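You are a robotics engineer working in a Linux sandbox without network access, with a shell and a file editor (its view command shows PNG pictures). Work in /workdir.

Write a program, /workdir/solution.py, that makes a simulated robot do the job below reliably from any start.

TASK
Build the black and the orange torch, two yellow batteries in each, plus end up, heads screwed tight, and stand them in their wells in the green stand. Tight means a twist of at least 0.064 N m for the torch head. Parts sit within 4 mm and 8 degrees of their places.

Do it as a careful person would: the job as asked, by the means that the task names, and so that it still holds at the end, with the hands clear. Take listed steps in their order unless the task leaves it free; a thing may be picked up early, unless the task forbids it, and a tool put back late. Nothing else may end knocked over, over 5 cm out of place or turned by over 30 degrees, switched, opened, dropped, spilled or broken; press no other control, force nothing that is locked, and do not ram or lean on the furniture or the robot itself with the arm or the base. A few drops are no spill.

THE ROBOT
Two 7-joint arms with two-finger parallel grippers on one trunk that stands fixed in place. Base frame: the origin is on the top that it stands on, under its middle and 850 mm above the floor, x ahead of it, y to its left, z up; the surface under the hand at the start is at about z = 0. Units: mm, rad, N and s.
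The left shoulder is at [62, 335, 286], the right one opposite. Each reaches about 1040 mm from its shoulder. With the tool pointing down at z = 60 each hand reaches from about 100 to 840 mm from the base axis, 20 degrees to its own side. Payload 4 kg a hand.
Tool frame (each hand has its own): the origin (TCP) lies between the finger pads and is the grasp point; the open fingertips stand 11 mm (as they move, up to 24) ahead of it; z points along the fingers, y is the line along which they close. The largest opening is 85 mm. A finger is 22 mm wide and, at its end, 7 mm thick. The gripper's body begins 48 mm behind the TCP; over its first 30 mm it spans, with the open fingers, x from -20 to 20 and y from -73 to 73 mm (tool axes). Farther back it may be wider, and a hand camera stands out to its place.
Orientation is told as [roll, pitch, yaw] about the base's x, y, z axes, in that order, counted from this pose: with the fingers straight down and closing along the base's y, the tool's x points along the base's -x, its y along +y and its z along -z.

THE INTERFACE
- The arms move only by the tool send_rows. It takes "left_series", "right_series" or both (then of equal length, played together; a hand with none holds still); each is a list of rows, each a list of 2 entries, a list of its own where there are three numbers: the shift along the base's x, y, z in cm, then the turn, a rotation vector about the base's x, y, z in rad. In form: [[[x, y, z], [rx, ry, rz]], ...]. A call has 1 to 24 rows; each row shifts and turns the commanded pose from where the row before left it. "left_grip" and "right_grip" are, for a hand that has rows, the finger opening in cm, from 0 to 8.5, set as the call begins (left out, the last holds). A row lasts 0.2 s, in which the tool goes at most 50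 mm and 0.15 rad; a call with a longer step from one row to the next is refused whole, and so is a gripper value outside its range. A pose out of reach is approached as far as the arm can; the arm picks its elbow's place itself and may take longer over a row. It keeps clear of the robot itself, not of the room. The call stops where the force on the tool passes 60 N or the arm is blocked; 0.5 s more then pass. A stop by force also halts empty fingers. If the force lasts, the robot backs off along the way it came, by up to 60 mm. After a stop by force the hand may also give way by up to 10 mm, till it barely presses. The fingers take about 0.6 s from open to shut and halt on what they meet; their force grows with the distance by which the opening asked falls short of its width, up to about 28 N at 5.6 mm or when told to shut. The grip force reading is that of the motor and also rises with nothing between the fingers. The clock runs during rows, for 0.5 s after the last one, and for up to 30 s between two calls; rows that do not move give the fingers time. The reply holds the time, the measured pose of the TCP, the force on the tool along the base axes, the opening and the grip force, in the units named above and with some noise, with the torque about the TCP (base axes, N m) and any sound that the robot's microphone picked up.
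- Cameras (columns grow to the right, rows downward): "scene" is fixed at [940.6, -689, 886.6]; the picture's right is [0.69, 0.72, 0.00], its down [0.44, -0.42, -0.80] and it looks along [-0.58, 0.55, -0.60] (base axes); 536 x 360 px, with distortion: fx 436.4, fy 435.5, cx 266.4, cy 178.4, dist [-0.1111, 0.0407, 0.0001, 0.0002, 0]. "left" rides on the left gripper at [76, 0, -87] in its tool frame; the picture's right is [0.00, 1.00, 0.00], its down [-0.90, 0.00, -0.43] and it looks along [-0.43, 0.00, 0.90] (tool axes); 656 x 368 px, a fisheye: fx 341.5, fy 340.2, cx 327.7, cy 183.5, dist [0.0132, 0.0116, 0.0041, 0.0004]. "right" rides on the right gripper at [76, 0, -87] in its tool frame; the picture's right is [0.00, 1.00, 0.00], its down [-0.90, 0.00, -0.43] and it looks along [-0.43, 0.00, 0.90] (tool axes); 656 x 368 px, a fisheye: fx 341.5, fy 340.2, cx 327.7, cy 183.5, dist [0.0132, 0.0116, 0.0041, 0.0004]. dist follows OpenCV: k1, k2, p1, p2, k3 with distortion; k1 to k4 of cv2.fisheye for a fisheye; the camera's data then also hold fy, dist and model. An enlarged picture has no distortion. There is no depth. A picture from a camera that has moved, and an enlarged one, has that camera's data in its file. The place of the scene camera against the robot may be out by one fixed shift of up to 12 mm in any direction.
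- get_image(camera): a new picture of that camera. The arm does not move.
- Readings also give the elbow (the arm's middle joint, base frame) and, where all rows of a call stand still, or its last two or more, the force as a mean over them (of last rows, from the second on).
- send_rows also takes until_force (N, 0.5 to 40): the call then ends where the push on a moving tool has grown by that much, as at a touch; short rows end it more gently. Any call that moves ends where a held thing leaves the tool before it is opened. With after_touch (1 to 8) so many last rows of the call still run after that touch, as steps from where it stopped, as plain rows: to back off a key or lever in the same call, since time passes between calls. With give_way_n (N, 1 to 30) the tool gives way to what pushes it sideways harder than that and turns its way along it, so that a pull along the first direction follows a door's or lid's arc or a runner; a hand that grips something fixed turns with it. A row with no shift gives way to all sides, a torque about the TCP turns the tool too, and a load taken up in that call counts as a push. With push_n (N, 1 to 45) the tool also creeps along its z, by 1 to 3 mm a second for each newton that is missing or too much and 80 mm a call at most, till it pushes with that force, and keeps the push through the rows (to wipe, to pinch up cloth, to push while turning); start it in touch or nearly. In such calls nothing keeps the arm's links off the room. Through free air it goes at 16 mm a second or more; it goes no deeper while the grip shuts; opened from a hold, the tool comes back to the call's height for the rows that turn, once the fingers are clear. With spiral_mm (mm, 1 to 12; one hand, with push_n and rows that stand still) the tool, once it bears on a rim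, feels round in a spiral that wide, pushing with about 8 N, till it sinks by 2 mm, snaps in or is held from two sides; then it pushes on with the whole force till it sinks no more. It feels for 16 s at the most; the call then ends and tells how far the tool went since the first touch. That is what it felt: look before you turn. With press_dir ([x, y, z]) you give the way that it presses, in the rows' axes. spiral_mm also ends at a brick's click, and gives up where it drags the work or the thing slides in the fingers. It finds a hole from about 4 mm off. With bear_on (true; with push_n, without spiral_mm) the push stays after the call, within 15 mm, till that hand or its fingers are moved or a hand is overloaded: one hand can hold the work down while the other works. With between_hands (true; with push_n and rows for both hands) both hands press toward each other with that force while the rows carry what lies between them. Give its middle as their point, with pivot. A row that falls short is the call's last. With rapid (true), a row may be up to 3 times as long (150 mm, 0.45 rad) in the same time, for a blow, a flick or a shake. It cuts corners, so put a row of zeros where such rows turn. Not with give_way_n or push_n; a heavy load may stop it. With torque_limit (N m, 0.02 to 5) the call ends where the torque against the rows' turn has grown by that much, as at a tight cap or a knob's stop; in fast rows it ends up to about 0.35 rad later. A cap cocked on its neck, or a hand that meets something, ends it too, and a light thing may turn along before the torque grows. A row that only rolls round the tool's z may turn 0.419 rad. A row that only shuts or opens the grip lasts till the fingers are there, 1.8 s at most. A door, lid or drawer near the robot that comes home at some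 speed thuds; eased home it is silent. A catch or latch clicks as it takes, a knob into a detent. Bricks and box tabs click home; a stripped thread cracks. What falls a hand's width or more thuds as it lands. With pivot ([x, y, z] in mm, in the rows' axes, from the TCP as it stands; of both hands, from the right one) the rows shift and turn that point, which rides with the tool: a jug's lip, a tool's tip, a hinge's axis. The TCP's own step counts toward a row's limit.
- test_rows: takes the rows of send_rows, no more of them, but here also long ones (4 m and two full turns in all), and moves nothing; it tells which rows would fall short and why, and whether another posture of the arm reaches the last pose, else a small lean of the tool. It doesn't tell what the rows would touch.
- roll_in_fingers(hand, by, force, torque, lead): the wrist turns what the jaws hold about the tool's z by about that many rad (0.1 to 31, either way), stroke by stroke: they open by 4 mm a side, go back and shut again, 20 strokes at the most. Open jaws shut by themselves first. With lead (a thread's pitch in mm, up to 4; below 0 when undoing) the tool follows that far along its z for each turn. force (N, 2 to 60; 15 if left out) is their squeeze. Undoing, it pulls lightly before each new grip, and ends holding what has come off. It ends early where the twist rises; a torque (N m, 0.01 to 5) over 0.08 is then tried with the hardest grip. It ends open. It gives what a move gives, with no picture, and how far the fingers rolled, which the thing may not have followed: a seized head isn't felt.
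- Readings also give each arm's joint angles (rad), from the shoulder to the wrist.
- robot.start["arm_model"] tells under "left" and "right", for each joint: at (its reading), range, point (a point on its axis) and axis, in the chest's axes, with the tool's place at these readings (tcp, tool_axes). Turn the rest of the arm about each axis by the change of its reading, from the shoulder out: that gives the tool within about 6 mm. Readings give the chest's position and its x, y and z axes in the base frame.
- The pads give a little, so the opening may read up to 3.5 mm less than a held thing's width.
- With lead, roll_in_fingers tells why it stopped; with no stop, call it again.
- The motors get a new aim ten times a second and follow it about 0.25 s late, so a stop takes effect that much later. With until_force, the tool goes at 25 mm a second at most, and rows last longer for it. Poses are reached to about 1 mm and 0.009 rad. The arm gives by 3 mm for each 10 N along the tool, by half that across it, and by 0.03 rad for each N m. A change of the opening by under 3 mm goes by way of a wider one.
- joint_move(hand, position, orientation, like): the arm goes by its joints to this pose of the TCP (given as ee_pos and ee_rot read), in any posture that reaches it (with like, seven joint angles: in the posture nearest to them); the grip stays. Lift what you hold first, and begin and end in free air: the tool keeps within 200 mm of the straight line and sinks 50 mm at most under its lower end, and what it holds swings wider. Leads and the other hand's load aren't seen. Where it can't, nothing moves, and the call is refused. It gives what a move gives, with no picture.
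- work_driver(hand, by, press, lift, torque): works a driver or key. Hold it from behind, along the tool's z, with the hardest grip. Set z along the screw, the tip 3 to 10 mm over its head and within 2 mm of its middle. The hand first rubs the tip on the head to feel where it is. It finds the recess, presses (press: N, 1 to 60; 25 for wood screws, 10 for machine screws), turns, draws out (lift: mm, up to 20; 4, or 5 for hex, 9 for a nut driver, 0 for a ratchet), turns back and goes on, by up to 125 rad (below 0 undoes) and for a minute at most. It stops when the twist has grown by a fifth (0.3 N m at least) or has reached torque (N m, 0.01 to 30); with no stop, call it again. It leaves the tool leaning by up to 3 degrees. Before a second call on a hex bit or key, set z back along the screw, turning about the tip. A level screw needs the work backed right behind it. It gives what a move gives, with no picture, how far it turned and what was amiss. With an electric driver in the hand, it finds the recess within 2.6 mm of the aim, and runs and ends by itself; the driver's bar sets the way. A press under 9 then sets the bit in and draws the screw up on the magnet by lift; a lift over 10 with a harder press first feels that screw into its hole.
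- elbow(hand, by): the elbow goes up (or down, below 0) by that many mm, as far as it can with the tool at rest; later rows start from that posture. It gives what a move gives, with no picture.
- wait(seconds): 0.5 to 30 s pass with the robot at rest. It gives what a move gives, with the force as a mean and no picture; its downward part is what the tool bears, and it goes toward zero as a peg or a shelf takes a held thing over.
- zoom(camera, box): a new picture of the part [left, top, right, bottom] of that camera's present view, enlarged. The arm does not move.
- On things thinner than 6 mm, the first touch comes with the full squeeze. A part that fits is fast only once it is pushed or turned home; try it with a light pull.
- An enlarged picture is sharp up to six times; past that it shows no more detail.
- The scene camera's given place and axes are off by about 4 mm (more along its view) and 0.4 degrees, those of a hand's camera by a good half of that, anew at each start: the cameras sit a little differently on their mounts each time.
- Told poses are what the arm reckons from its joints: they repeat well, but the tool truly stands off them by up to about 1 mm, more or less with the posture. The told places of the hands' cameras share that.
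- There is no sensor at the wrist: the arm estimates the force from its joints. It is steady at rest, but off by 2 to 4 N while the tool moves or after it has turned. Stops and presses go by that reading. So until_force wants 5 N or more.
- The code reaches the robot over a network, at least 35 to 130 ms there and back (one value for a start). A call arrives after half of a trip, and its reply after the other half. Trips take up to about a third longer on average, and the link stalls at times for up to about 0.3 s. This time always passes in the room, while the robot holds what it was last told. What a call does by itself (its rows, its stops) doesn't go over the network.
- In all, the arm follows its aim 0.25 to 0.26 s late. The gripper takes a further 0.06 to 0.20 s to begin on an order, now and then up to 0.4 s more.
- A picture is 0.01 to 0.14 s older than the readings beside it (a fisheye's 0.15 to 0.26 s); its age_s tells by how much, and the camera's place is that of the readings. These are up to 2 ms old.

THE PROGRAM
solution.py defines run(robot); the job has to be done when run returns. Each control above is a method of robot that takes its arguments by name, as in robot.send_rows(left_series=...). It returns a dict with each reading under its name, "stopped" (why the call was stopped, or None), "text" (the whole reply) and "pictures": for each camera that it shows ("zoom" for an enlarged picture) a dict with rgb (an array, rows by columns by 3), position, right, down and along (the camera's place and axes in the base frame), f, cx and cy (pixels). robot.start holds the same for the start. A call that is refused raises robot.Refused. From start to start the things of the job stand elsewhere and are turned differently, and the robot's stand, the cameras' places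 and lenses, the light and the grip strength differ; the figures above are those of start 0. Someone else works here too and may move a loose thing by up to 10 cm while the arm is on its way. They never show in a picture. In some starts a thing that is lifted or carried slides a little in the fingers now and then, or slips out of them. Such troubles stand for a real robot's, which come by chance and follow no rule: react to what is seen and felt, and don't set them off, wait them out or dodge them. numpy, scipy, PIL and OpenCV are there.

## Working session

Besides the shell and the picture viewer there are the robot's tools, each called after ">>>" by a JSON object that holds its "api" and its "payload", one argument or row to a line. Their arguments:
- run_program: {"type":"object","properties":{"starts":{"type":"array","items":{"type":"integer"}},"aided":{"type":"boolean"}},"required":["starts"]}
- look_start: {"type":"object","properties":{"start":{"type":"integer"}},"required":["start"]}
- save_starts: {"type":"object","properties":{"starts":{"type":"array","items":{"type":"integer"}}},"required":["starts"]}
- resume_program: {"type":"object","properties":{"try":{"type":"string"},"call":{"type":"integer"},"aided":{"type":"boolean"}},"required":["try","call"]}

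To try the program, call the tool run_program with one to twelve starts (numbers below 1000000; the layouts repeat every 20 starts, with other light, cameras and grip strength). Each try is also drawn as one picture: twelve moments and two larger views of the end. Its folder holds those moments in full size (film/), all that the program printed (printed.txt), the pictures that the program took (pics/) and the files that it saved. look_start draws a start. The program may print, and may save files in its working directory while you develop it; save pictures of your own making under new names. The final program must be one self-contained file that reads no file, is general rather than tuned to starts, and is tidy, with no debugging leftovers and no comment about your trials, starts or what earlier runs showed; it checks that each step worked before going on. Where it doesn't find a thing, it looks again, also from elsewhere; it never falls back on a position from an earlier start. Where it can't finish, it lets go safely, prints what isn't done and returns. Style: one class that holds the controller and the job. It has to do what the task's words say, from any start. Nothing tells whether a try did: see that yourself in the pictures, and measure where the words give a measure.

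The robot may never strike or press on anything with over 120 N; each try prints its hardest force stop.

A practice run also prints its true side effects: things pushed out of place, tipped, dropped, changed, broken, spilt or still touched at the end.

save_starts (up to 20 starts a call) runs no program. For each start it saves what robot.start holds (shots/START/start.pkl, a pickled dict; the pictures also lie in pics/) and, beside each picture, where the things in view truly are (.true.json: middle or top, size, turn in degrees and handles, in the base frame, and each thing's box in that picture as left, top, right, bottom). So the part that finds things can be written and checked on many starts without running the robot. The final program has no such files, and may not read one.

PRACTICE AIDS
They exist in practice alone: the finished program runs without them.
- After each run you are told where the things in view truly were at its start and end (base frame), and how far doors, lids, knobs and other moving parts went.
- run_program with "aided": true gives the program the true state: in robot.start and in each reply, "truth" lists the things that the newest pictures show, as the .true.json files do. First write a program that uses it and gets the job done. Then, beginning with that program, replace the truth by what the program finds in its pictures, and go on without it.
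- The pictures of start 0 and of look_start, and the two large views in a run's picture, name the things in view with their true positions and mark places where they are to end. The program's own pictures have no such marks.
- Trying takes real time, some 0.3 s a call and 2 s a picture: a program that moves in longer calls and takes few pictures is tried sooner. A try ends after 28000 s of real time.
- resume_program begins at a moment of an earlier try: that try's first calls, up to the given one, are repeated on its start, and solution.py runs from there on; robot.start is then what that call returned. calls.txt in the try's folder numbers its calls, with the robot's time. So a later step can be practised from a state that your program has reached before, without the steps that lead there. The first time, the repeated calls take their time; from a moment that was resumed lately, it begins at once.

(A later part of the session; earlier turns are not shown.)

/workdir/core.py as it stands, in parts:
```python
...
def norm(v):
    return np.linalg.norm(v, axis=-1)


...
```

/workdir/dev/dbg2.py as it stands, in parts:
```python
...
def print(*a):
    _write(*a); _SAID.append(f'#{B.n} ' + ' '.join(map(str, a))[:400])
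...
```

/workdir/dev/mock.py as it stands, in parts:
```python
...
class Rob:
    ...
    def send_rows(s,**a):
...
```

>>> {"api": "run_program", "payload": {
  "starts": [200,201,202,203,204,205,206,207,208,209]
}}

```text
start 200: the program ran to its end; ended at 767 s after 436 calls; force stops 0; side effects: none; picture: runs/053_start200/film.png
truly, at the start (base frame, mm): torch barrel middle [338.0, 270.0, 162.0], turned -81.0 degrees; long life battery middle [493.0, 229.0, 25.0], turned -31.0 degrees; long life battery middle [284.0, -174.0, 25.0], turned -2.0 degrees; torch barrel middle [287.0, -124.0, 61.0], turned -67.0 degrees; long life battery middle [71.0, -133.0, 25.0], turned 52.0 degrees; long life battery middle [157.0, 161.0, 25.0], turned 106.0 degrees; torch head middle [323.0, 177.0, 51.0], turned -90.0 degrees; torch head middle [207.0, -97.0, 15.0], turned -87.0 degrees; black torch switch middle [320.0, 265.0, 181.0], slid to -0.0 (shut 0.0, open 7.0); optical fibre middle [372.0, 274.0, 97.0]; optical fibre middle [309.0, 309.0, 106.0]; optical fibre middle [350.0, 48.0, 60.0]; sprung fixture plate middle [324.0, 245.0, 57.0], slid to -0.0 (shut 0.0, open 4.0); banana plug middle [448.0, 159.0, 6.0], turned -62.0 degrees; limit switch roller lever middle [293.0, 115.0, 26.0], turned to -0.0 degrees (shut 0.0, open 9.0); torch head middle [500.0, -308.0, 135.0], turned -82.0 degrees
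truly, at the end (base frame, mm): torch barrel middle [396.0, -183.0, 67.0], turned -176.0 degrees; torch barrel middle [394.0, -266.0, 67.0], turned -135.0 degrees; long life battery middle [394.0, -268.0, 97.0], turned 65.0 degrees; torch head middle [396.0, -183.0, 133.0], turned 144.0 degrees; torch head middle [394.0, -267.0, 133.0], turned -100.0 degrees; tester contact slider middle [230.0, -477.0, 40.0], slid to 30.0 (shut 0.0, open 30.0); torch head middle [500.0, -438.0, 135.0], turned -87.0 degrees; battery test button middle [192.0, -470.0, 26.0], slid to -0.0 (shut 0.0, open 3.0); blackened torch bulb middle [365.0, -450.0, 19.0], turned -90.0 degrees; acrylic post middle [95.0, 566.0, 39.0], turned -90.0 degrees; green torch switch middle [481.0, -439.0, 87.0], slid to 0.0 (shut 0.0, open 7.0); acrylic post middle [95.0, 614.0, 39.0], turned -90.0 degrees; battery tester middle [217.0, -435.0, 24.0], turned -90.0 degrees; torch bulb middle [365.0, -410.0, 19.0], turned -90.0 degrees; bulb rack middle [365.0, -430.0, 8.0], turned -90.0 degrees; torch head middle [500.0, -373.0, 135.0], turned -102.0 degrees
truly, parts that move: black torch switch slides from 0 (shut) to 7 (open) mm: -0 at the start, -0 to 7 on the way, 7 at the end; sprung fixture plate slides from 0 (shut) to 4 (open) mm: -0 at the start, -0 to 0.5 on the way, -0 at the end; limit switch roller lever turns from 0 (shut) to 9 (open) degrees: -0 at the start, -0 to 0.6 on the way, -0 at the end; orange torch switch slides from 0 (shut) to 7 (open) mm: 0 at the start, 0 to 0 on the way, 0 at the end; blue torch switch slides from 0 (shut) to 7 (open) mm: 0 at the start, 0 to 0 on the way, 0 at the end; red torch switch slides from 0 (shut) to 7 (open) mm: 0 at the start, 0 to 0 on the way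, 0 at the end; tester contact slider slides from 0 (shut) to 30 (open) mm: 30 at the start, 30 to 30 on the way, 30 at the end; battery test button slides from 0 (shut) to 3 (open) mm: -0 at the start, -0 to -0 on the way, -0 at the end
the black torch slipped from the right hand
the black torch did not go into the black well
the black torch did not go into the black well
the yellow battery slipped from the left hand
Both torches are built and stand in their wells.

start 201: the program ran to its end; ended at 512 s after 321 calls; force stops 0; side effects: none; picture: runs/053_start201/film.png
truly, at the start (base frame, mm): torch barrel middle [388.0, 170.0, 162.0], turned -81.0 degrees; long life battery middle [272.0, -200.0, 25.0], turned 123.0 degrees; long life battery middle [205.0, -276.0, 25.0], turned 170.0 degrees; torch barrel middle [188.0, -91.0, 61.0], turned 55.0 degrees; long life battery middle [261.0, 125.0, 25.0], turned -134.0 degrees; long life battery middle [217.0, -198.0, 25.0], turned -85.0 degrees; torch head middle [373.0, 77.0, 51.0], turned -90.0 degrees; torch head middle [330.0, -262.0, 15.0], turned -65.0 degrees; inspection lamp switch middle [525.0, -198.0, 441.0], turned to -18.0 degrees (shut -18.0, open 18.0); black torch switch middle [370.0, 165.0, 181.0], slid to -0.0 (shut 0.0, open 7.0); optical fibre middle [359.0, 209.0, 106.0]; optical fibre middle [422.0, 174.0, 97.0]; sprung fixture plate middle [374.0, 145.0, 57.0], slid to -0.0 (shut 0.0, open 4.0); orange torch switch middle [203.0, -102.0, 79.0], slid to 0.0 (shut 0.0, open 7.0); limit switch roller lever middle [343.0, 15.0, 26.0], turned to -0.0 degrees (shut 0.0, open 9.0); banana plug middle [498.0, 59.0, 6.0], turned -62.0 degrees
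truly, at the end (base frame, mm): torch barrel middle [445.0, -284.0, 67.0], turned -150.0 degrees; long life battery middle [445.0, -285.0, 97.0], turned 83.0 degrees; long life battery middle [444.0, -367.0, 97.0], turned 139.0 degrees; torch barrel middle [445.0, -366.0, 67.0], turned -153.0 degrees; long life battery middle [444.0, -285.0, 47.0], turned -146.0 degrees; long life battery middle [444.0, -367.0, 47.0], turned -77.0 degrees; torch head middle [445.0, -284.0, 133.0], turned 125.0 degrees; torch head middle [445.0, -367.0, 133.0], turned -107.0 degrees; tester contact slider middle [280.0, -577.0, 40.0], slid to 30.0 (shut 0.0, open 30.0); battery test button middle [242.0, -570.0, 26.0], slid to -0.0 (shut 0.0, open 3.0); battery tester middle [267.0, -535.0, 24.0], turned -90.0 degrees; acrylic post middle [145.0, 514.0, 39.0], turned -90.0 degrees; blackened torch bulb middle [415.0, -550.0, 19.0], turned -90.0 degrees; torch head middle [550.0, -538.0, 135.0], turned -87.0 degrees; acrylic post middle [145.0, 466.0, 39.0], turned -90.0 degrees; torch bulb middle [415.0, -510.0, 19.0], turned -90.0 degrees
truly, parts that move: inspection lamp switch turns from -18 (shut) to 18 (open) degrees: -18 at the start, -18 to -18 on the way, -18 at the end; black torch switch slides from 0 (shut) to 7 (open) mm: -0 at the start, -0 to -0 on the way, -0 at the end; sprung fixture plate slides from 0 (shut) to 4 (open) mm: -0 at the start, -0 to 0.2 on the way, -0 at the end; orange torch switch slides from 0 (shut) to 7 (open) mm: 0 at the start, 0 to 0 on the way, 0 at the end; limit switch roller lever turns from 0 (shut) to 9 (open) degrees: -0 at the start, -0 to -0 on the way, -0 at the end; blue torch switch slides from 0 (shut) to 7 (open) mm: 0 at the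 start, 0 to 0 on the way, 0 at the end; red torch switch slides from 0 (shut) to 7 (open) mm: 0 at the start, 0 to 0 on the way, 0 at the end; tester contact slider slides from 0 (shut) to 30 (open) mm: 30 at the start, 30 to 30 on the way, 30 at the end
Both torches are built and stand in their wells.

start 202: the program ran to its end; ended at 536 s after 332 calls; force stops 0; side effects: none; picture: runs/053_start202/film.png
truly, at the start (base frame, mm): torch barrel middle [388.0, 120.0, 162.0], turned -81.0 degrees; long life battery middle [209.0, -205.0, 25.0], turned 78.0 degrees; long life battery middle [401.0, -267.0, 25.0], turned -93.0 degrees; torch barrel middle [228.0, -124.0, 61.0], turned 7.0 degrees; long life battery middle [29.0, -126.0, 25.0], turned 64.0 degrees; long life battery middle [285.0, 50.0, 25.0], turned 89.0 degrees; torch head middle [373.0, 27.0, 51.0], turned -90.0 degrees; torch head middle [273.0, -277.0, 15.0], turned -61.0 degrees; inspection lamp switch middle [525.0, -248.0, 441.0], turned to -18.0 degrees (shut -18.0, open 18.0); black torch switch middle [370.0, 115.0, 181.0], slid to -0.0 (shut 0.0, open 7.0); optical fibre middle [422.0, 124.0, 97.0]; torch head middle [550.0, -458.0, 135.0], turned -82.0 degrees; orange torch switch middle [231.0, -142.0, 79.0], slid to 0.0 (shut 0.0, open 7.0); optical fibre middle [358.0, 159.0, 106.0]; alkaline battery middle [347.0, -396.0, 29.0], turned -40.0 degrees; rechargeable battery middle [295.0, -394.0, 29.0], turned -90.0 degrees
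truly, at the end (base frame, mm): torch barrel middle [445.0, -334.0, 67.0], turned -136.0 degrees; long life battery middle [445.0, -335.0, 97.0], turned 62.0 degrees; long life battery middle [446.0, -418.0, 47.0], turned -154.0 degrees; torch barrel middle [446.0, -416.0, 67.0], turned -150.0 degrees; long life battery middle [445.0, -417.0, 97.0], turned -68.0 degrees; long life battery middle [445.0, -335.0, 47.0], turned 45.0 degrees; torch head middle [445.0, -334.0, 133.0], turned -24.0 degrees; torch head middle [446.0, -417.0, 133.0], turned -128.0 degrees; tester contact slider middle [280.0, -627.0, 40.0], slid to 30.0 (shut 0.0, open 30.0); battery test button middle [242.0, -620.0, 26.0], slid to -0.0 (shut 0.0, open 3.0); battery tester middle [267.0, -585.0, 24.0], turned -90.0 degrees; rechargeable battery middle [295.0, -451.0, 29.0], turned -65.0 degrees; alkaline battery middle [243.0, -449.0, 29.0], turned -115.0 degrees; zinc carbon battery middle [347.0, -453.0, 29.0], turned -15.0 degrees; blackened torch bulb middle [415.0, -600.0, 19.0], turned -90.0 degrees; torch bulb middle [415.0, -560.0, 19.0], turned -90.0 degrees
truly, parts that move: inspection lamp switch turns from -18 (shut) to 18 (open) degrees: -18 at the start, -18 to -18 on the way, -18 at the end; black torch switch slides from 0 (shut) to 7 (open) mm: -0 at the start, -0 to -0 on the way, -0 at the end; orange torch switch slides from 0 (shut) to 7 (open) mm: 0 at the start, 0 to 0 on the way, -0 at the end; blue torch switch slides from 0 (shut) to 7 (open) mm: 0 at the start, 0 to 0 on the way, 0 at the end; red torch switch slides from 0 (shut) to 7 (open) mm: 0 at the start, 0 to 0 on the way, 0 at the end; tester contact slider slides from 0 (shut) to 30 (open) mm: 30 at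 the start, 30 to 30 on the way, 30 at the end; battery test button slides from 0 (shut) to 3 (open) mm: -0 at the start, -0 to -0 on the way, -0 at the end; sprung fixture plate slides from 0 (shut) to 4 (open) mm: -0 at the start, -0 to 0.2 on the way, -0 at the end
the right hand missed the yellow battery
the yellow battery is not where it was
Both torches are built and stand in their wells.

start 203: the program ran to its end; ended at 523 s after 309 calls; force stops 0; side effects: none; picture: runs/053_start203/film.png
truly, at the start (base frame, mm): torch barrel middle [338.0, 271.0, 162.0], turned -81.0 degrees; long life battery middle [119.0, -51.0, 25.0], turned 20.0 degrees; long life battery middle [215.0, 48.0, 25.0], turned 21.0 degrees; torch barrel middle [299.0, -130.0, 61.0], turned -44.0 degrees; long life battery middle [213.0, 200.0, 25.0], turned 135.0 degrees; long life battery middle [28.0, -136.0, 25.0], turned 139.0 degrees; torch head middle [323.0, 177.0, 51.0], turned -90.0 degrees; torch head middle [259.0, -57.0, 15.0], turned -81.0 degrees; inspection lamp switch middle [475.0, -98.0, 441.0], turned to -18.0 degrees (shut -18.0, open 18.0); black torch switch middle [320.0, 265.0, 181.0], slid to -0.0 (shut 0.0, open 7.0); optical fibre middle [308.0, 309.0, 106.0]; optical fibre middle [372.0, 274.0, 97.0]; sprung fixture plate middle [324.0, 245.0, 57.0], slid to -0.0 (shut 0.0, open 4.0); optical fibre middle [350.0, 48.0, 60.0]; banana plug middle [448.0, 159.0, 6.0], turned -62.0 degrees; white wire middle [482.0, 569.0, 2.0]
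truly, at the end (base frame, mm): torch barrel middle [396.0, -183.0, 67.0], turned -106.0 degrees; long life battery middle [396.0, -268.0, 47.0], turned -72.0 degrees; long life battery middle [397.0, -184.0, 97.0], turned 38.0 degrees; torch barrel middle [396.0, -267.0, 67.0], turned -120.0 degrees; long life battery middle [396.0, -184.0, 47.0], turned 130.0 degrees; long life battery middle [396.0, -268.0, 97.0], turned 9.0 degrees; torch head middle [396.0, -183.0, 133.0], turned -146.0 degrees; torch head middle [396.0, -267.0, 133.0], turned -167.0 degrees; tester contact slider middle [230.0, -477.0, 40.0], slid to 30.0 (shut 0.0, open 30.0); battery test button middle [192.0, -470.0, 26.0], slid to -0.0 (shut 0.0, open 3.0); torch head middle [500.0, -438.0, 135.0], turned -87.0 degrees; blackened torch bulb middle [365.0, -450.0, 19.0], turned -90.0 degrees; acrylic post middle [95.0, 566.0, 39.0], turned -90.0 degrees; acrylic post middle [95.0, 614.0, 39.0], turned -90.0 degrees; green torch switch middle [481.0, -439.0, 87.0], slid to 0.0 (shut 0.0, open 7.0); battery tester middle [218.0, -435.0, 24.0], turned -90.0 degrees
truly, parts that move: inspection lamp switch turns from -18 (shut) to 18 (open) degrees: -18 at the start, -18 to -18 on the way, -18 at the end; black torch switch slides from 0 (shut) to 7 (open) mm: -0 at the start, -0 to -0 on the way, -0 at the end; sprung fixture plate slides from 0 (shut) to 4 (open) mm: -0 at the start, -0 to -0 on the way, -0 at the end; limit switch roller lever turns from 0 (shut) to 9 (open) degrees: -0 at the start, -0 to -0 on the way, -0 at the end; orange torch switch slides from 0 (shut) to 7 (open) mm: 0 at the start, 0 to 0 on the way, 0 at the end; blue torch switch slides from 0 (shut) to 7 (open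) mm: 0 at the start, 0 to 0 on the way, 0 at the end; red torch switch slides from 0 (shut) to 7 (open) mm: 0 at the start, 0 to 0 on the way, 0 at the end; tester contact slider slides from 0 (shut) to 30 (open) mm: 30 at the start, 30 to 30 on the way, 30 at the end
Both torches are built and stand in their wells.

start 204: the program ran to its end; ended at 547 s after 314 calls; force stops 0; side effects: none; picture: runs/053_start204/film.png
truly, at the start (base frame, mm): torch barrel middle [388.0, 221.0, 162.0], turned -81.0 degrees; long life battery middle [276.0, 70.0, 25.0], turned -44.0 degrees; long life battery middle [247.0, -125.0, 25.0], turned 55.0 degrees; torch barrel middle [165.0, -126.0, 61.0], turned 114.0 degrees; long life battery middle [284.0, -70.0, 25.0], turned 7.0 degrees; long life battery middle [430.0, -152.0, 25.0], turned -62.0 degrees; torch head middle [373.0, 127.0, 51.0], turned -90.0 degrees; torch head middle [260.0, -195.0, 15.0], turned -99.0 degrees; inspection lamp switch middle [525.0, -148.0, 441.0], turned to -18.0 degrees (shut -18.0, open 18.0); black torch switch middle [370.0, 215.0, 181.0], slid to -0.0 (shut 0.0, open 7.0); optical fibre middle [358.0, 259.0, 106.0]; optical fibre middle [422.0, 224.0, 97.0]; sprung fixture plate middle [374.0, 195.0, 57.0], slid to -0.0 (shut 0.0, open 4.0); optical fibre middle [400.0, -2.0, 60.0]; limit switch roller lever middle [343.0, 66.0, 26.0], turned to -0.0 degrees (shut 0.0, open 9.0); orange torch switch middle [183.0, -119.0, 79.0], slid to 0.0 (shut 0.0, open 7.0)
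truly, at the end (base frame, mm): torch barrel middle [444.0, -233.0, 67.0], turned -150.0 degrees; long life battery middle [444.0, -234.0, 47.0], turned -73.0 degrees; long life battery middle [445.0, -318.0, 97.0], turned 64.0 degrees; torch barrel middle [445.0, -317.0, 67.0], turned -120.0 degrees; long life battery middle [443.0, -233.0, 97.0], turned -32.0 degrees; long life battery middle [446.0, -318.0, 47.0], turned -64.0 degrees; torch head middle [444.0, -233.0, 133.0], turned 157.0 degrees; torch head middle [445.0, -317.0, 133.0], turned -34.0 degrees; tester contact slider middle [280.0, -527.0, 40.0], slid to 30.0 (shut 0.0, open 30.0); battery test button middle [242.0, -520.0, 26.0], slid to -0.0 (shut 0.0, open 3.0); battery tester middle [268.0, -485.0, 24.0], turned -90.0 degrees; blackened torch bulb middle [415.0, -500.0, 19.0], turned -90.0 degrees; torch head middle [550.0, -488.0, 135.0], turned -87.0 degrees; torch bulb middle [415.0, -460.0, 19.0], turned -90.0 degrees; bulb rack middle [415.0, -480.0, 8.0], turned -90.0 degrees; green torch switch middle [531.0, -489.0, 87.0], slid to 0.0 (shut 0.0, open 7.0)
truly, parts that move: inspection lamp switch turns from -18 (shut) to 18 (open) degrees: -18 at the start, -18 to -18 on the way, -18 at the end; black torch switch slides from 0 (shut) to 7 (open) mm: -0 at the start, -0 to -0 on the way, -0 at the end; sprung fixture plate slides from 0 (shut) to 4 (open) mm: -0 at the start, -0 to 0.2 on the way, -0 at the end; limit switch roller lever turns from 0 (shut) to 9 (open) degrees: -0 at the start, -0 to -0 on the way, -0 at the end; orange torch switch slides from 0 (shut) to 7 (open) mm: 0 at the start, 0 to 0 on the way, 0 at the end; red torch switch slides from 0 (shut) to 7 (open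) mm: 0 at the start, 0 to 0 on the way, 0 at the end; tester contact slider slides from 0 (shut) to 30 (open) mm: 30 at the start, 30 to 30 on the way, 30 at the end; battery test button slides from 0 (shut) to 3 (open) mm: -0 at the start, -0 to -0 on the way, -0 at the end
the left hand missed the yellow battery
the yellow battery is not where it was
Both torches are built and stand in their wells.

start 205: the program ran to its end; ended at 541 s after 325 calls; force stops 0; side effects: none; picture: runs/053_start205/film.png
truly, at the start (base frame, mm): torch barrel middle [338.0, 270.0, 162.0], turned -81.0 degrees; long life battery middle [172.0, -122.0, 25.0], turned -176.0 degrees; long life battery middle [244.0, -77.0, 25.0], turned 82.0 degrees; torch barrel middle [83.0, -67.0, 61.0], turned 130.0 degrees; long life battery middle [227.0, 124.0, 25.0], turned -79.0 degrees; long life battery middle [52.0, -186.0, 25.0], turned -12.0 degrees; torch head middle [323.0, 177.0, 51.0], turned -90.0 degrees; torch head middle [192.0, -17.0, 15.0], turned -39.0 degrees; inspection lamp switch middle [475.0, -98.0, 441.0], turned to -18.0 degrees (shut -18.0, open 18.0); black torch switch middle [320.0, 265.0, 181.0], slid to -0.0 (shut 0.0, open 7.0); optical fibre middle [309.0, 309.0, 106.0]; optical fibre middle [372.0, 274.0, 97.0]; torch head middle [500.0, -308.0, 135.0], turned -82.0 degrees; sprung fixture plate middle [324.0, 245.0, 57.0], slid to -0.0 (shut 0.0, open 4.0); torch head middle [500.0, -373.0, 135.0], turned -102.0 degrees; alkaline battery middle [297.0, -246.0, 29.0], turned -40.0 degrees
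truly, at the end (base frame, mm): torch barrel middle [395.0, -183.0, 67.0], turned -147.0 degrees; long life battery middle [395.0, -267.0, 47.0], turned -166.0 degrees; long life battery middle [395.0, -184.0, 97.0], turned 68.0 degrees; torch barrel middle [395.0, -266.0, 67.0], turned -135.0 degrees; long life battery middle [395.0, -184.0, 47.0], turned -133.0 degrees; long life battery middle [395.0, -267.0, 97.0], turned -9.0 degrees; torch head middle [395.0, -183.0, 133.0], turned 176.0 degrees; torch head middle [395.0, -266.0, 133.0], turned -66.0 degrees; tester contact slider middle [230.0, -477.0, 40.0], slid to 30.0 (shut 0.0, open 30.0); battery test button middle [192.0, -470.0, 26.0], slid to -0.0 (shut 0.0, open 3.0); torch head middle [500.0, -438.0, 135.0], turned -87.0 degrees; blackened torch bulb middle [365.0, -450.0, 19.0], turned -90.0 degrees; acrylic post middle [95.0, 566.0, 39.0], turned -90.0 degrees; green torch switch middle [481.0, -439.0, 87.0], slid to 0.0 (shut 0.0, open 7.0); acrylic post middle [95.0, 614.0, 39.0], turned -90.0 degrees; battery tester middle [217.0, -435.0, 24.0], turned -90.0 degrees
truly, parts that move: inspection lamp switch turns from -18 (shut) to 18 (open) degrees: -18 at the start, -18 to -18 on the way, -18 at the end; black torch switch slides from 0 (shut) to 7 (open) mm: -0 at the start, -0 to -0 on the way, -0 at the end; sprung fixture plate slides from 0 (shut) to 4 (open) mm: -0 at the start, -0 to 0.2 on the way, -0 at the end; orange torch switch slides from 0 (shut) to 7 (open) mm: 0 at the start, 0 to 0 on the way, -0 at the end; blue torch switch slides from 0 (shut) to 7 (open) mm: 0 at the start, 0 to 0 on the way, 0 at the end; red torch switch slides from 0 (shut) to 7 (open) mm: 0 at the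 start, 0 to 0 on the way, 0 at the end; tester contact slider slides from 0 (shut) to 30 (open) mm: 30 at the start, 30 to 30 on the way, 30 at the end; battery test button slides from 0 (shut) to 3 (open) mm: -0 at the start, -0 to -0 on the way, -0 at the end
Both torches are built and stand in their wells.

start 206: the program ran to its end; ended at 582 s after 341 calls; force stops 0; side effects: none; picture: runs/053_start206/film.png
truly, at the start (base frame, mm): torch barrel middle [338.0, 270.0, 162.0], turned -81.0 degrees; long life battery middle [57.0, -163.0, 25.0], turned 114.0 degrees; long life battery middle [302.0, -149.0, 25.0], turned 4.0 degrees; torch barrel middle [110.0, 34.0, 61.0], turned 146.0 degrees; long life battery middle [266.0, -29.0, 25.0], turned -51.0 degrees; long life battery middle [311.0, -96.0, 25.0], turned -18.0 degrees; torch head middle [323.0, 177.0, 51.0], turned -90.0 degrees; torch head middle [238.0, -112.0, 15.0], turned -76.0 degrees; inspection lamp switch middle [475.0, -98.0, 441.0], turned to -18.0 degrees (shut -18.0, open 18.0); black torch switch middle [320.0, 265.0, 181.0], slid to -0.0 (shut 0.0, open 7.0); optical fibre middle [372.0, 274.0, 97.0]; optical fibre middle [309.0, 309.0, 106.0]; sprung fixture plate middle [324.0, 245.0, 57.0], slid to -0.0 (shut 0.0, open 4.0); limit switch roller lever middle [293.0, 115.0, 26.0], turned to -0.0 degrees (shut 0.0, open 9.0); torch head middle [500.0, -308.0, 135.0], turned -82.0 degrees; orange torch switch middle [121.0, 50.0, 79.0], slid to 0.0 (shut 0.0, open 7.0)
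truly, at the end (base frame, mm): torch barrel middle [396.0, -183.0, 67.0], turned -120.0 degrees; long life battery middle [394.0, -267.0, 97.0], turned 137.0 degrees; long life battery middle [394.0, -267.0, 47.0], turned 12.0 degrees; torch barrel middle [394.0, -266.0, 67.0], turned -134.0 degrees; long life battery middle [396.0, -184.0, 47.0], turned -44.0 degrees; long life battery middle [396.0, -184.0, 97.0], turned -33.0 degrees; torch head middle [396.0, -183.0, 133.0], turned -69.0 degrees; torch head middle [394.0, -266.0, 133.0], turned -85.0 degrees; tester contact slider middle [230.0, -477.0, 40.0], slid to 30.0 (shut 0.0, open 30.0); torch head middle [500.0, -438.0, 135.0], turned -87.0 degrees; battery test button middle [192.0, -470.0, 26.0], slid to -0.0 (shut 0.0, open 3.0); blackened torch bulb middle [365.0, -450.0, 19.0], turned -90.0 degrees; acrylic post middle [95.0, 566.0, 39.0], turned -90.0 degrees; green torch switch middle [481.0, -439.0, 87.0], slid to 0.0 (shut 0.0, open 7.0); acrylic post middle [95.0, 614.0, 39.0], turned -90.0 degrees; battery tester middle [217.0, -435.0, 24.0], turned -90.0 degrees
truly, parts that move: inspection lamp switch turns from -18 (shut) to 18 (open) degrees: -18 at the start, -18 to -18 on the way, -18 at the end; black torch switch slides from 0 (shut) to 7 (open) mm: -0 at the start, -0 to -0 on the way, -0 at the end; sprung fixture plate slides from 0 (shut) to 4 (open) mm: -0 at the start, -0 to -0 on the way, -0 at the end; limit switch roller lever turns from 0 (shut) to 9 (open) degrees: -0 at the start, -0 to -0 on the way, -0 at the end; orange torch switch slides from 0 (shut) to 7 (open) mm: 0 at the start, 0 to 0 on the way, -0 at the end; blue torch switch slides from 0 (shut) to 7 (open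) mm: 0 at the start, 0 to 0 on the way, 0 at the end; red torch switch slides from 0 (shut) to 7 (open) mm: 0 at the start, 0 to 0 on the way, 0 at the end; tester contact slider slides from 0 (shut) to 30 (open) mm: 30 at the start, 30 to 30 on the way, 30 at the end
Both torches are built and stand in their wells.

start 207: the program ran to its end; ended at 519 s after 325 calls; force stops 0; side effects: none; picture: runs/053_start207/film.png
truly, at the start (base frame, mm): torch barrel middle [388.0, 170.0, 162.0], turned -81.0 degrees; long life battery middle [311.0, -90.0, 25.0], turned 112.0 degrees; long life battery middle [320.0, -242.0, 25.0], turned -50.0 degrees; torch barrel middle [132.0, -226.0, 61.0], turned 130.0 degrees; long life battery middle [145.0, -113.0, 25.0], turned -26.0 degrees; long life battery middle [262.0, 66.0, 25.0], turned 155.0 degrees; torch head middle [373.0, 77.0, 51.0], turned -90.0 degrees; torch head middle [263.0, -176.0, 15.0], turned -89.0 degrees; inspection lamp switch middle [525.0, -198.0, 441.0], turned to -18.0 degrees (shut -18.0, open 18.0); black torch switch middle [370.0, 165.0, 181.0], slid to -0.0 (shut 0.0, open 7.0); optical fibre middle [422.0, 174.0, 97.0]; optical fibre middle [359.0, 209.0, 106.0]; torch head middle [550.0, -408.0, 135.0], turned -82.0 degrees; sprung fixture plate middle [374.0, 145.0, 57.0], slid to -0.0 (shut 0.0, open 4.0); optical fibre middle [399.0, -52.0, 60.0]; torch head middle [550.0, -473.0, 135.0], turned -102.0 degrees
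truly, at the end (base frame, mm): torch barrel middle [445.0, -283.0, 67.0], turned -135.0 degrees; long life battery middle [446.0, -285.0, 97.0], turned 87.0 degrees; long life battery middle [444.0, -368.0, 97.0], turned -69.0 degrees; torch barrel middle [445.0, -367.0, 67.0], turned -150.0 degrees; long life battery middle [444.0, -368.0, 47.0], turned -63.0 degrees; long life battery middle [446.0, -285.0, 47.0], turned 98.0 degrees; torch head middle [446.0, -284.0, 133.0], turned 157.0 degrees; torch head middle [445.0, -367.0, 133.0], turned -97.0 degrees; tester contact slider middle [280.0, -577.0, 40.0], slid to 30.0 (shut 0.0, open 30.0); battery test button middle [242.0, -570.0, 26.0], slid to -0.0 (shut 0.0, open 3.0); battery tester middle [267.0, -535.0, 24.0], turned -90.0 degrees; acrylic post middle [145.0, 514.0, 39.0], turned -90.0 degrees; blackened torch bulb middle [415.0, -550.0, 19.0], turned -90.0 degrees; acrylic post middle [145.0, 466.0, 39.0], turned -90.0 degrees; torch head middle [550.0, -538.0, 135.0], turned -87.0 degrees; torch bulb middle [415.0, -510.0, 19.0], turned -90.0 degrees
truly, parts that move: inspection lamp switch turns from -18 (shut) to 18 (open) degrees: -18 at the start, -18 to -18 on the way, -18 at the end; black torch switch slides from 0 (shut) to 7 (open) mm: -0 at the start, -0 to -0 on the way, -0 at the end; sprung fixture plate slides from 0 (shut) to 4 (open) mm: -0 at the start, -0 to -0 on the way, -0 at the end; limit switch roller lever turns from 0 (shut) to 9 (open) degrees: -0 at the start, -0 to -0 on the way, -0 at the end; orange torch switch slides from 0 (shut) to 7 (open) mm: 0 at the start, 0 to 0 on the way, -0 at the end; blue torch switch slides from 0 (shut) to 7 (open) mm: 0 at the start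, 0 to 0 on the way, 0 at the end; red torch switch slides from 0 (shut) to 7 (open) mm: 0 at the start, 0 to 0 on the way, 0 at the end; tester contact slider slides from 0 (shut) to 30 (open) mm: 30 at the start, 30 to 30 on the way, 30 at the end
Both torches are built and stand in their wells.

start 208: the program ran to its end; ended at 510 s after 313 calls; force stops 0; side effects: none; picture: runs/053_start208/film.png
truly, at the start (base frame, mm): torch barrel middle [338.0, 271.0, 162.0], turned -81.0 degrees; long life battery middle [474.0, 6.0, 25.0], turned -96.0 degrees; long life battery middle [207.0, 262.0, 25.0], turned 89.0 degrees; torch barrel middle [74.0, -68.0, 61.0], turned 121.0 degrees; long life battery middle [186.0, 198.0, 25.0], turned -39.0 degrees; long life battery middle [150.0, 45.0, 25.0], turned -2.0 degrees; torch head middle [323.0, 177.0, 51.0], turned -90.0 degrees; torch head middle [154.0, -151.0, 15.0], turned -87.0 degrees; inspection lamp switch middle [475.0, -98.0, 441.0], turned to -18.0 degrees (shut -18.0, open 18.0); black torch switch middle [320.0, 265.0, 181.0], slid to -0.0 (shut 0.0, open 7.0); optical fibre middle [350.0, 48.0, 60.0]; optical fibre middle [308.0, 309.0, 106.0]; optical fibre middle [372.0, 274.0, 97.0]; limit switch roller lever middle [293.0, 116.0, 26.0], turned to -0.0 degrees (shut 0.0, open 9.0); torch bulb middle [565.0, -43.0, 40.0], turned 160.0 degrees; white wire middle [482.0, 569.0, 2.0]
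truly, at the end (base frame, mm): torch barrel middle [395.0, -182.0, 67.0], turned -151.0 degrees; long life battery middle [396.0, -267.0, 47.0], turned -55.0 degrees; long life battery middle [395.0, -184.0, 47.0], turned -3.0 degrees; torch barrel middle [395.0, -267.0, 67.0], turned -45.0 degrees; long life battery middle [395.0, -183.0, 97.0], turned -109.0 degrees; long life battery middle [396.0, -267.0, 97.0], turned 66.0 degrees; torch head middle [395.0, -183.0, 133.0], turned 170.0 degrees; torch head middle [396.0, -267.0, 133.0], turned 9.0 degrees; tester contact slider middle [230.0, -477.0, 40.0], slid to 30.0 (shut 0.0, open 30.0); torch head middle [500.0, -438.0, 135.0], turned -87.0 degrees; battery test button middle [192.0, -470.0, 26.0], slid to -0.0 (shut 0.0, open 3.0); blackened torch bulb middle [365.0, -450.0, 19.0], turned -90.0 degrees; acrylic post middle [95.0, 566.0, 39.0], turned -90.0 degrees; acrylic post middle [95.0, 614.0, 39.0], turned -90.0 degrees; green torch switch middle [481.0, -439.0, 87.0], slid to 0.0 (shut 0.0, open 7.0); battery tester middle [218.0, -435.0, 24.0], turned -90.0 degrees
truly, parts that move: inspection lamp switch turns from -18 (shut) to 18 (open) degrees: -18 at the start, -18 to -18 on the way, -18 at the end; black torch switch slides from 0 (shut) to 7 (open) mm: -0 at the start, -0 to -0 on the way, -0 at the end; limit switch roller lever turns from 0 (shut) to 9 (open) degrees: -0 at the start, -0 to -0 on the way, -0 at the end; orange torch switch slides from 0 (shut) to 7 (open) mm: 0 at the start, 0 to 0 on the way, -0 at the end; sprung fixture plate slides from 0 (shut) to 4 (open) mm: -0 at the start, -0 to -0 on the way, -0 at the end; blue torch switch slides from 0 (shut) to 7 (open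) mm: 0 at the start, 0 to 0 on the way, 0 at the end; red torch switch slides from 0 (shut) to 7 (open) mm: 0 at the start, 0 to 0 on the way, 0 at the end; tester contact slider slides from 0 (shut) to 30 (open) mm: 30 at the start, 30 to 30 on the way, 30 at the end
Both torches are built and stand in their wells.

start 209: the program ran to its end; ended at 601 s after 328 calls; force stops 0; side effects: none; picture: runs/053_start209/film.png
truly, at the start (base frame, mm): torch barrel middle [338.0, 370.0, 162.0], turned -81.0 degrees; long life battery middle [67.0, 159.0, 25.0], turned -150.0 degrees; long life battery middle [267.0, -40.0, 25.0], turned -173.0 degrees; torch barrel middle [-40.0, 97.0, 61.0], turned 127.0 degrees; long life battery middle [265.0, 47.0, 25.0], turned 135.0 degrees; long life battery middle [213.0, 207.0, 25.0], turned 134.0 degrees; torch head middle [323.0, 277.0, 51.0], turned -90.0 degrees; torch head middle [146.0, -41.0, 15.0], turned -52.0 degrees; inspection lamp switch middle [475.0, 2.0, 441.0], turned to -18.0 degrees (shut -18.0, open 18.0); black torch switch middle [320.0, 365.0, 181.0], slid to -0.0 (shut 0.0, open 7.0); optical fibre middle [372.0, 374.0, 97.0]; optical fibre middle [309.0, 409.0, 106.0]; torch head middle [500.0, -208.0, 135.0], turned -82.0 degrees; optical fibre middle [439.0, 52.0, 56.0]; sprung fixture plate middle [324.0, 345.0, 57.0], slid to -0.0 (shut 0.0, open 4.0); optical fibre middle [350.0, 148.0, 60.0]
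truly, at the end (base frame, mm): torch barrel middle [395.0, -84.0, 67.0], turned -136.0 degrees; long life battery middle [395.0, -169.0, 47.0], turned -135.0 degrees; long life battery middle [395.0, -169.0, 97.0], turned -176.0 degrees; torch barrel middle [394.0, -168.0, 67.0], turned -135.0 degrees; long life battery middle [395.0, -85.0, 97.0], turned 118.0 degrees; long life battery middle [395.0, -85.0, 47.0], turned 103.0 degrees; torch head middle [396.0, -84.0, 133.0], turned -38.0 degrees; torch head middle [395.0, -168.0, 133.0], turned -27.0 degrees; optical fibre middle [309.0, 409.0, 106.0]; optical fibre middle [372.0, 374.0, 97.0]; acrylic post middle [95.0, 666.0, 39.0], turned -90.0 degrees; tester contact slider middle [230.0, -377.0, 40.0], slid to 30.0 (shut 0.0, open 30.0); sprung fixture plate middle [324.0, 345.0, 57.0], slid to -0.0 (shut 0.0, open 4.0); acrylic post middle [95.0, 714.0, 39.0], turned -90.0 degrees; battery test button middle [192.0, -370.0, 26.0], slid to -0.0 (shut 0.0, open 3.0); post holder middle [95.0, 690.0, 10.0], turned -90.0 degrees
truly, parts that move: inspection lamp switch turns from -18 (shut) to 18 (open) degrees: -18 at the start, -18 to -18 on the way, -18 at the end; black torch switch slides from 0 (shut) to 7 (open) mm: -0 at the start, -0 to -0 on the way, -0 at the end; sprung fixture plate slides from 0 (shut) to 4 (open) mm: -0 at the start, -0 to 0.6 on the way, -0 at the end; limit switch roller lever turns from 0 (shut) to 9 (open) degrees: -0 at the start, -0 to 0.8 on the way, -0 at the end; blue torch switch slides from 0 (shut) to 7 (open) mm: 0 at the start, 0 to 0 on the way, 0 at the end; red torch switch slides from 0 (shut) to 7 (open) mm: 0 at the start, 0 to 0 on the way, 0 at the end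; green torch switch slides from 0 (shut) to 7 (open) mm: 0 at the start, 0 to 0 on the way, 0 at the end; tester contact slider slides from 0 (shut) to 30 (open) mm: 30 at the start, 30 to 30 on the way, 30 at the end
Both torches are built and stand in their wells.
```

```bash
cd /workdir && cat > solution.py <<'EOF'
import numpy as np
def run(robot):
    p = np.array(robot.start['right_ee_pos'], float)
    for goal in ([300, -170, 260], [300, -70, 260], [240, -60, 230], [230, -150, 230]):
        d = np.array(goal) - p; n = int(np.linalg.norm(d) / 40) + 1
        r = robot.send_rows(right_series=[[(d / n / 10).tolist(), [0, 0, 0]]] * n)
        p = np.array(r['right_ee_pos'], float)
        t = robot.get_image(camera='right')['truth']
        t = t.get('things', t) if isinstance(t, dict) else t
        seen = [x for x in t if x['name'] == 'orange torch switch']
        print(p, seen)
        if seen:
            return
EOF
tail -1 runs/053_start209/calls.txt
```

```text
328 600.5 s joint_move
```

>>> {"api": "resume_program", "payload": {
  "try": "runs/053_start209",
  "call": 328,
  "aided": true
}}

```text
start 209: the program ran to its end; ended at 606 s after 4 calls; force stops 0; side effects: none; picture: runs/054_start209/film.png
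truly, at the start (base frame, mm): torch barrel middle [338.0, 370.0, 162.0], turned -81.0 degrees; long life battery middle [67.0, 159.0, 25.0], turned -150.0 degrees; long life battery middle [267.0, -40.0, 25.0], turned -173.0 degrees; torch barrel middle [-40.0, 97.0, 61.0], turned 127.0 degrees; long life battery middle [265.0, 47.0, 25.0], turned 135.0 degrees; long life battery middle [213.0, 207.0, 25.0], turned 134.0 degrees; torch head middle [323.0, 277.0, 51.0], turned -90.0 degrees; torch head middle [146.0, -41.0, 15.0], turned -52.0 degrees; inspection lamp switch middle [475.0, 2.0, 441.0], turned to -18.0 degrees (shut -18.0, open 18.0); black torch switch middle [320.0, 365.0, 181.0], slid to -0.0 (shut 0.0, open 7.0); optical fibre middle [372.0, 374.0, 97.0]; optical fibre middle [309.0, 409.0, 106.0]; torch head middle [500.0, -208.0, 135.0], turned -82.0 degrees; optical fibre middle [439.0, 52.0, 56.0]; sprung fixture plate middle [324.0, 345.0, 57.0], slid to -0.0 (shut 0.0, open 4.0); optical fibre middle [350.0, 148.0, 60.0]
truly, at the end (base frame, mm): torch barrel middle [395.0, -84.0, 67.0], turned -136.0 degrees; long life battery middle [395.0, -169.0, 47.0], turned -135.0 degrees; long life battery middle [395.0, -169.0, 97.0], turned -176.0 degrees; torch barrel middle [394.0, -168.0, 67.0], turned -135.0 degrees; long life battery middle [395.0, -85.0, 97.0], turned 118.0 degrees; long life battery middle [395.0, -85.0, 47.0], turned 103.0 degrees; torch head middle [396.0, -84.0, 133.0], turned -38.0 degrees; torch head middle [395.0, -168.0, 133.0], turned -27.0 degrees; orange torch switch middle [381.0, -154.0, 85.0], slid to -0.0 (shut 0.0, open 7.0); alkaline battery middle [297.0, -146.0, 29.0], turned -40.0 degrees; rechargeable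 battery middle [245.0, -144.0, 29.0], turned -90.0 degrees; optical fibre middle [309.0, 409.0, 106.0]; inspection lamp switch middle [475.0, 2.0, 441.0], turned to -18.0 degrees (shut -18.0, open 18.0); alkaline battery middle [193.0, -142.0, 29.0], turned -140.0 degrees; zinc carbon battery middle [297.0, -203.0, 29.0], turned -15.0 degrees; rechargeable battery middle [245.0, -201.0, 29.0], turned -65.0 degrees
truly, parts that move: inspection lamp switch turns from -18 (shut) to 18 (open) degrees: -18 at the start, -18 to -18 on the way, -18 at the end; black torch switch slides from 0 (shut) to 7 (open) mm: -0 at the start, -0 to -0 on the way, -0 at the end; sprung fixture plate slides from 0 (shut) to 4 (open) mm: -0 at the start, -0 to 0.6 on the way, -0 at the end; limit switch roller lever turns from 0 (shut) to 9 (open) degrees: -0 at the start, -0 to 0.8 on the way, -0 at the end; tester contact slider slides from 0 (shut) to 30 (open) mm: 30 at the start, 30 to 30 on the way, 30 at the end; battery test button slides from 0 (shut) to 3 (open) mm: -0 at the start, -0 to -0 on the way, -0 at the end; blue torch switch slides from 0 (shut) to 7 (open) mm: 0 at the start, 0 to 0 on the way, 0 at the end; orange torch switch slides from 0 (shut) to 7 (open) mm: -0 at the start, -0 to -0 on the way, -0 at the end
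[ 299.6 -171.1  260.2] []
[299.7 -69.  258.5] [{'name': 'orange torch switch', 'centre': [381.0, -154.0, 85.0], 'handles': [[380.0, -153.0, 85.0]], 'moves': 'slides', 'axis': [0.0, 0.0, 1.0], 'now': -0.0, 'shut_open': [0.0, 7.0]}]
```

```bash
cd /workdir && cp final_053.py solution.py && cmp solution.py runs/053_start209/solution.py && echo "solution.py restored, same as the build that ran" && grep -c "truth\|pickle\|open(" solution.py
```

```text
solution.py restored, same as the build that ran
0
```

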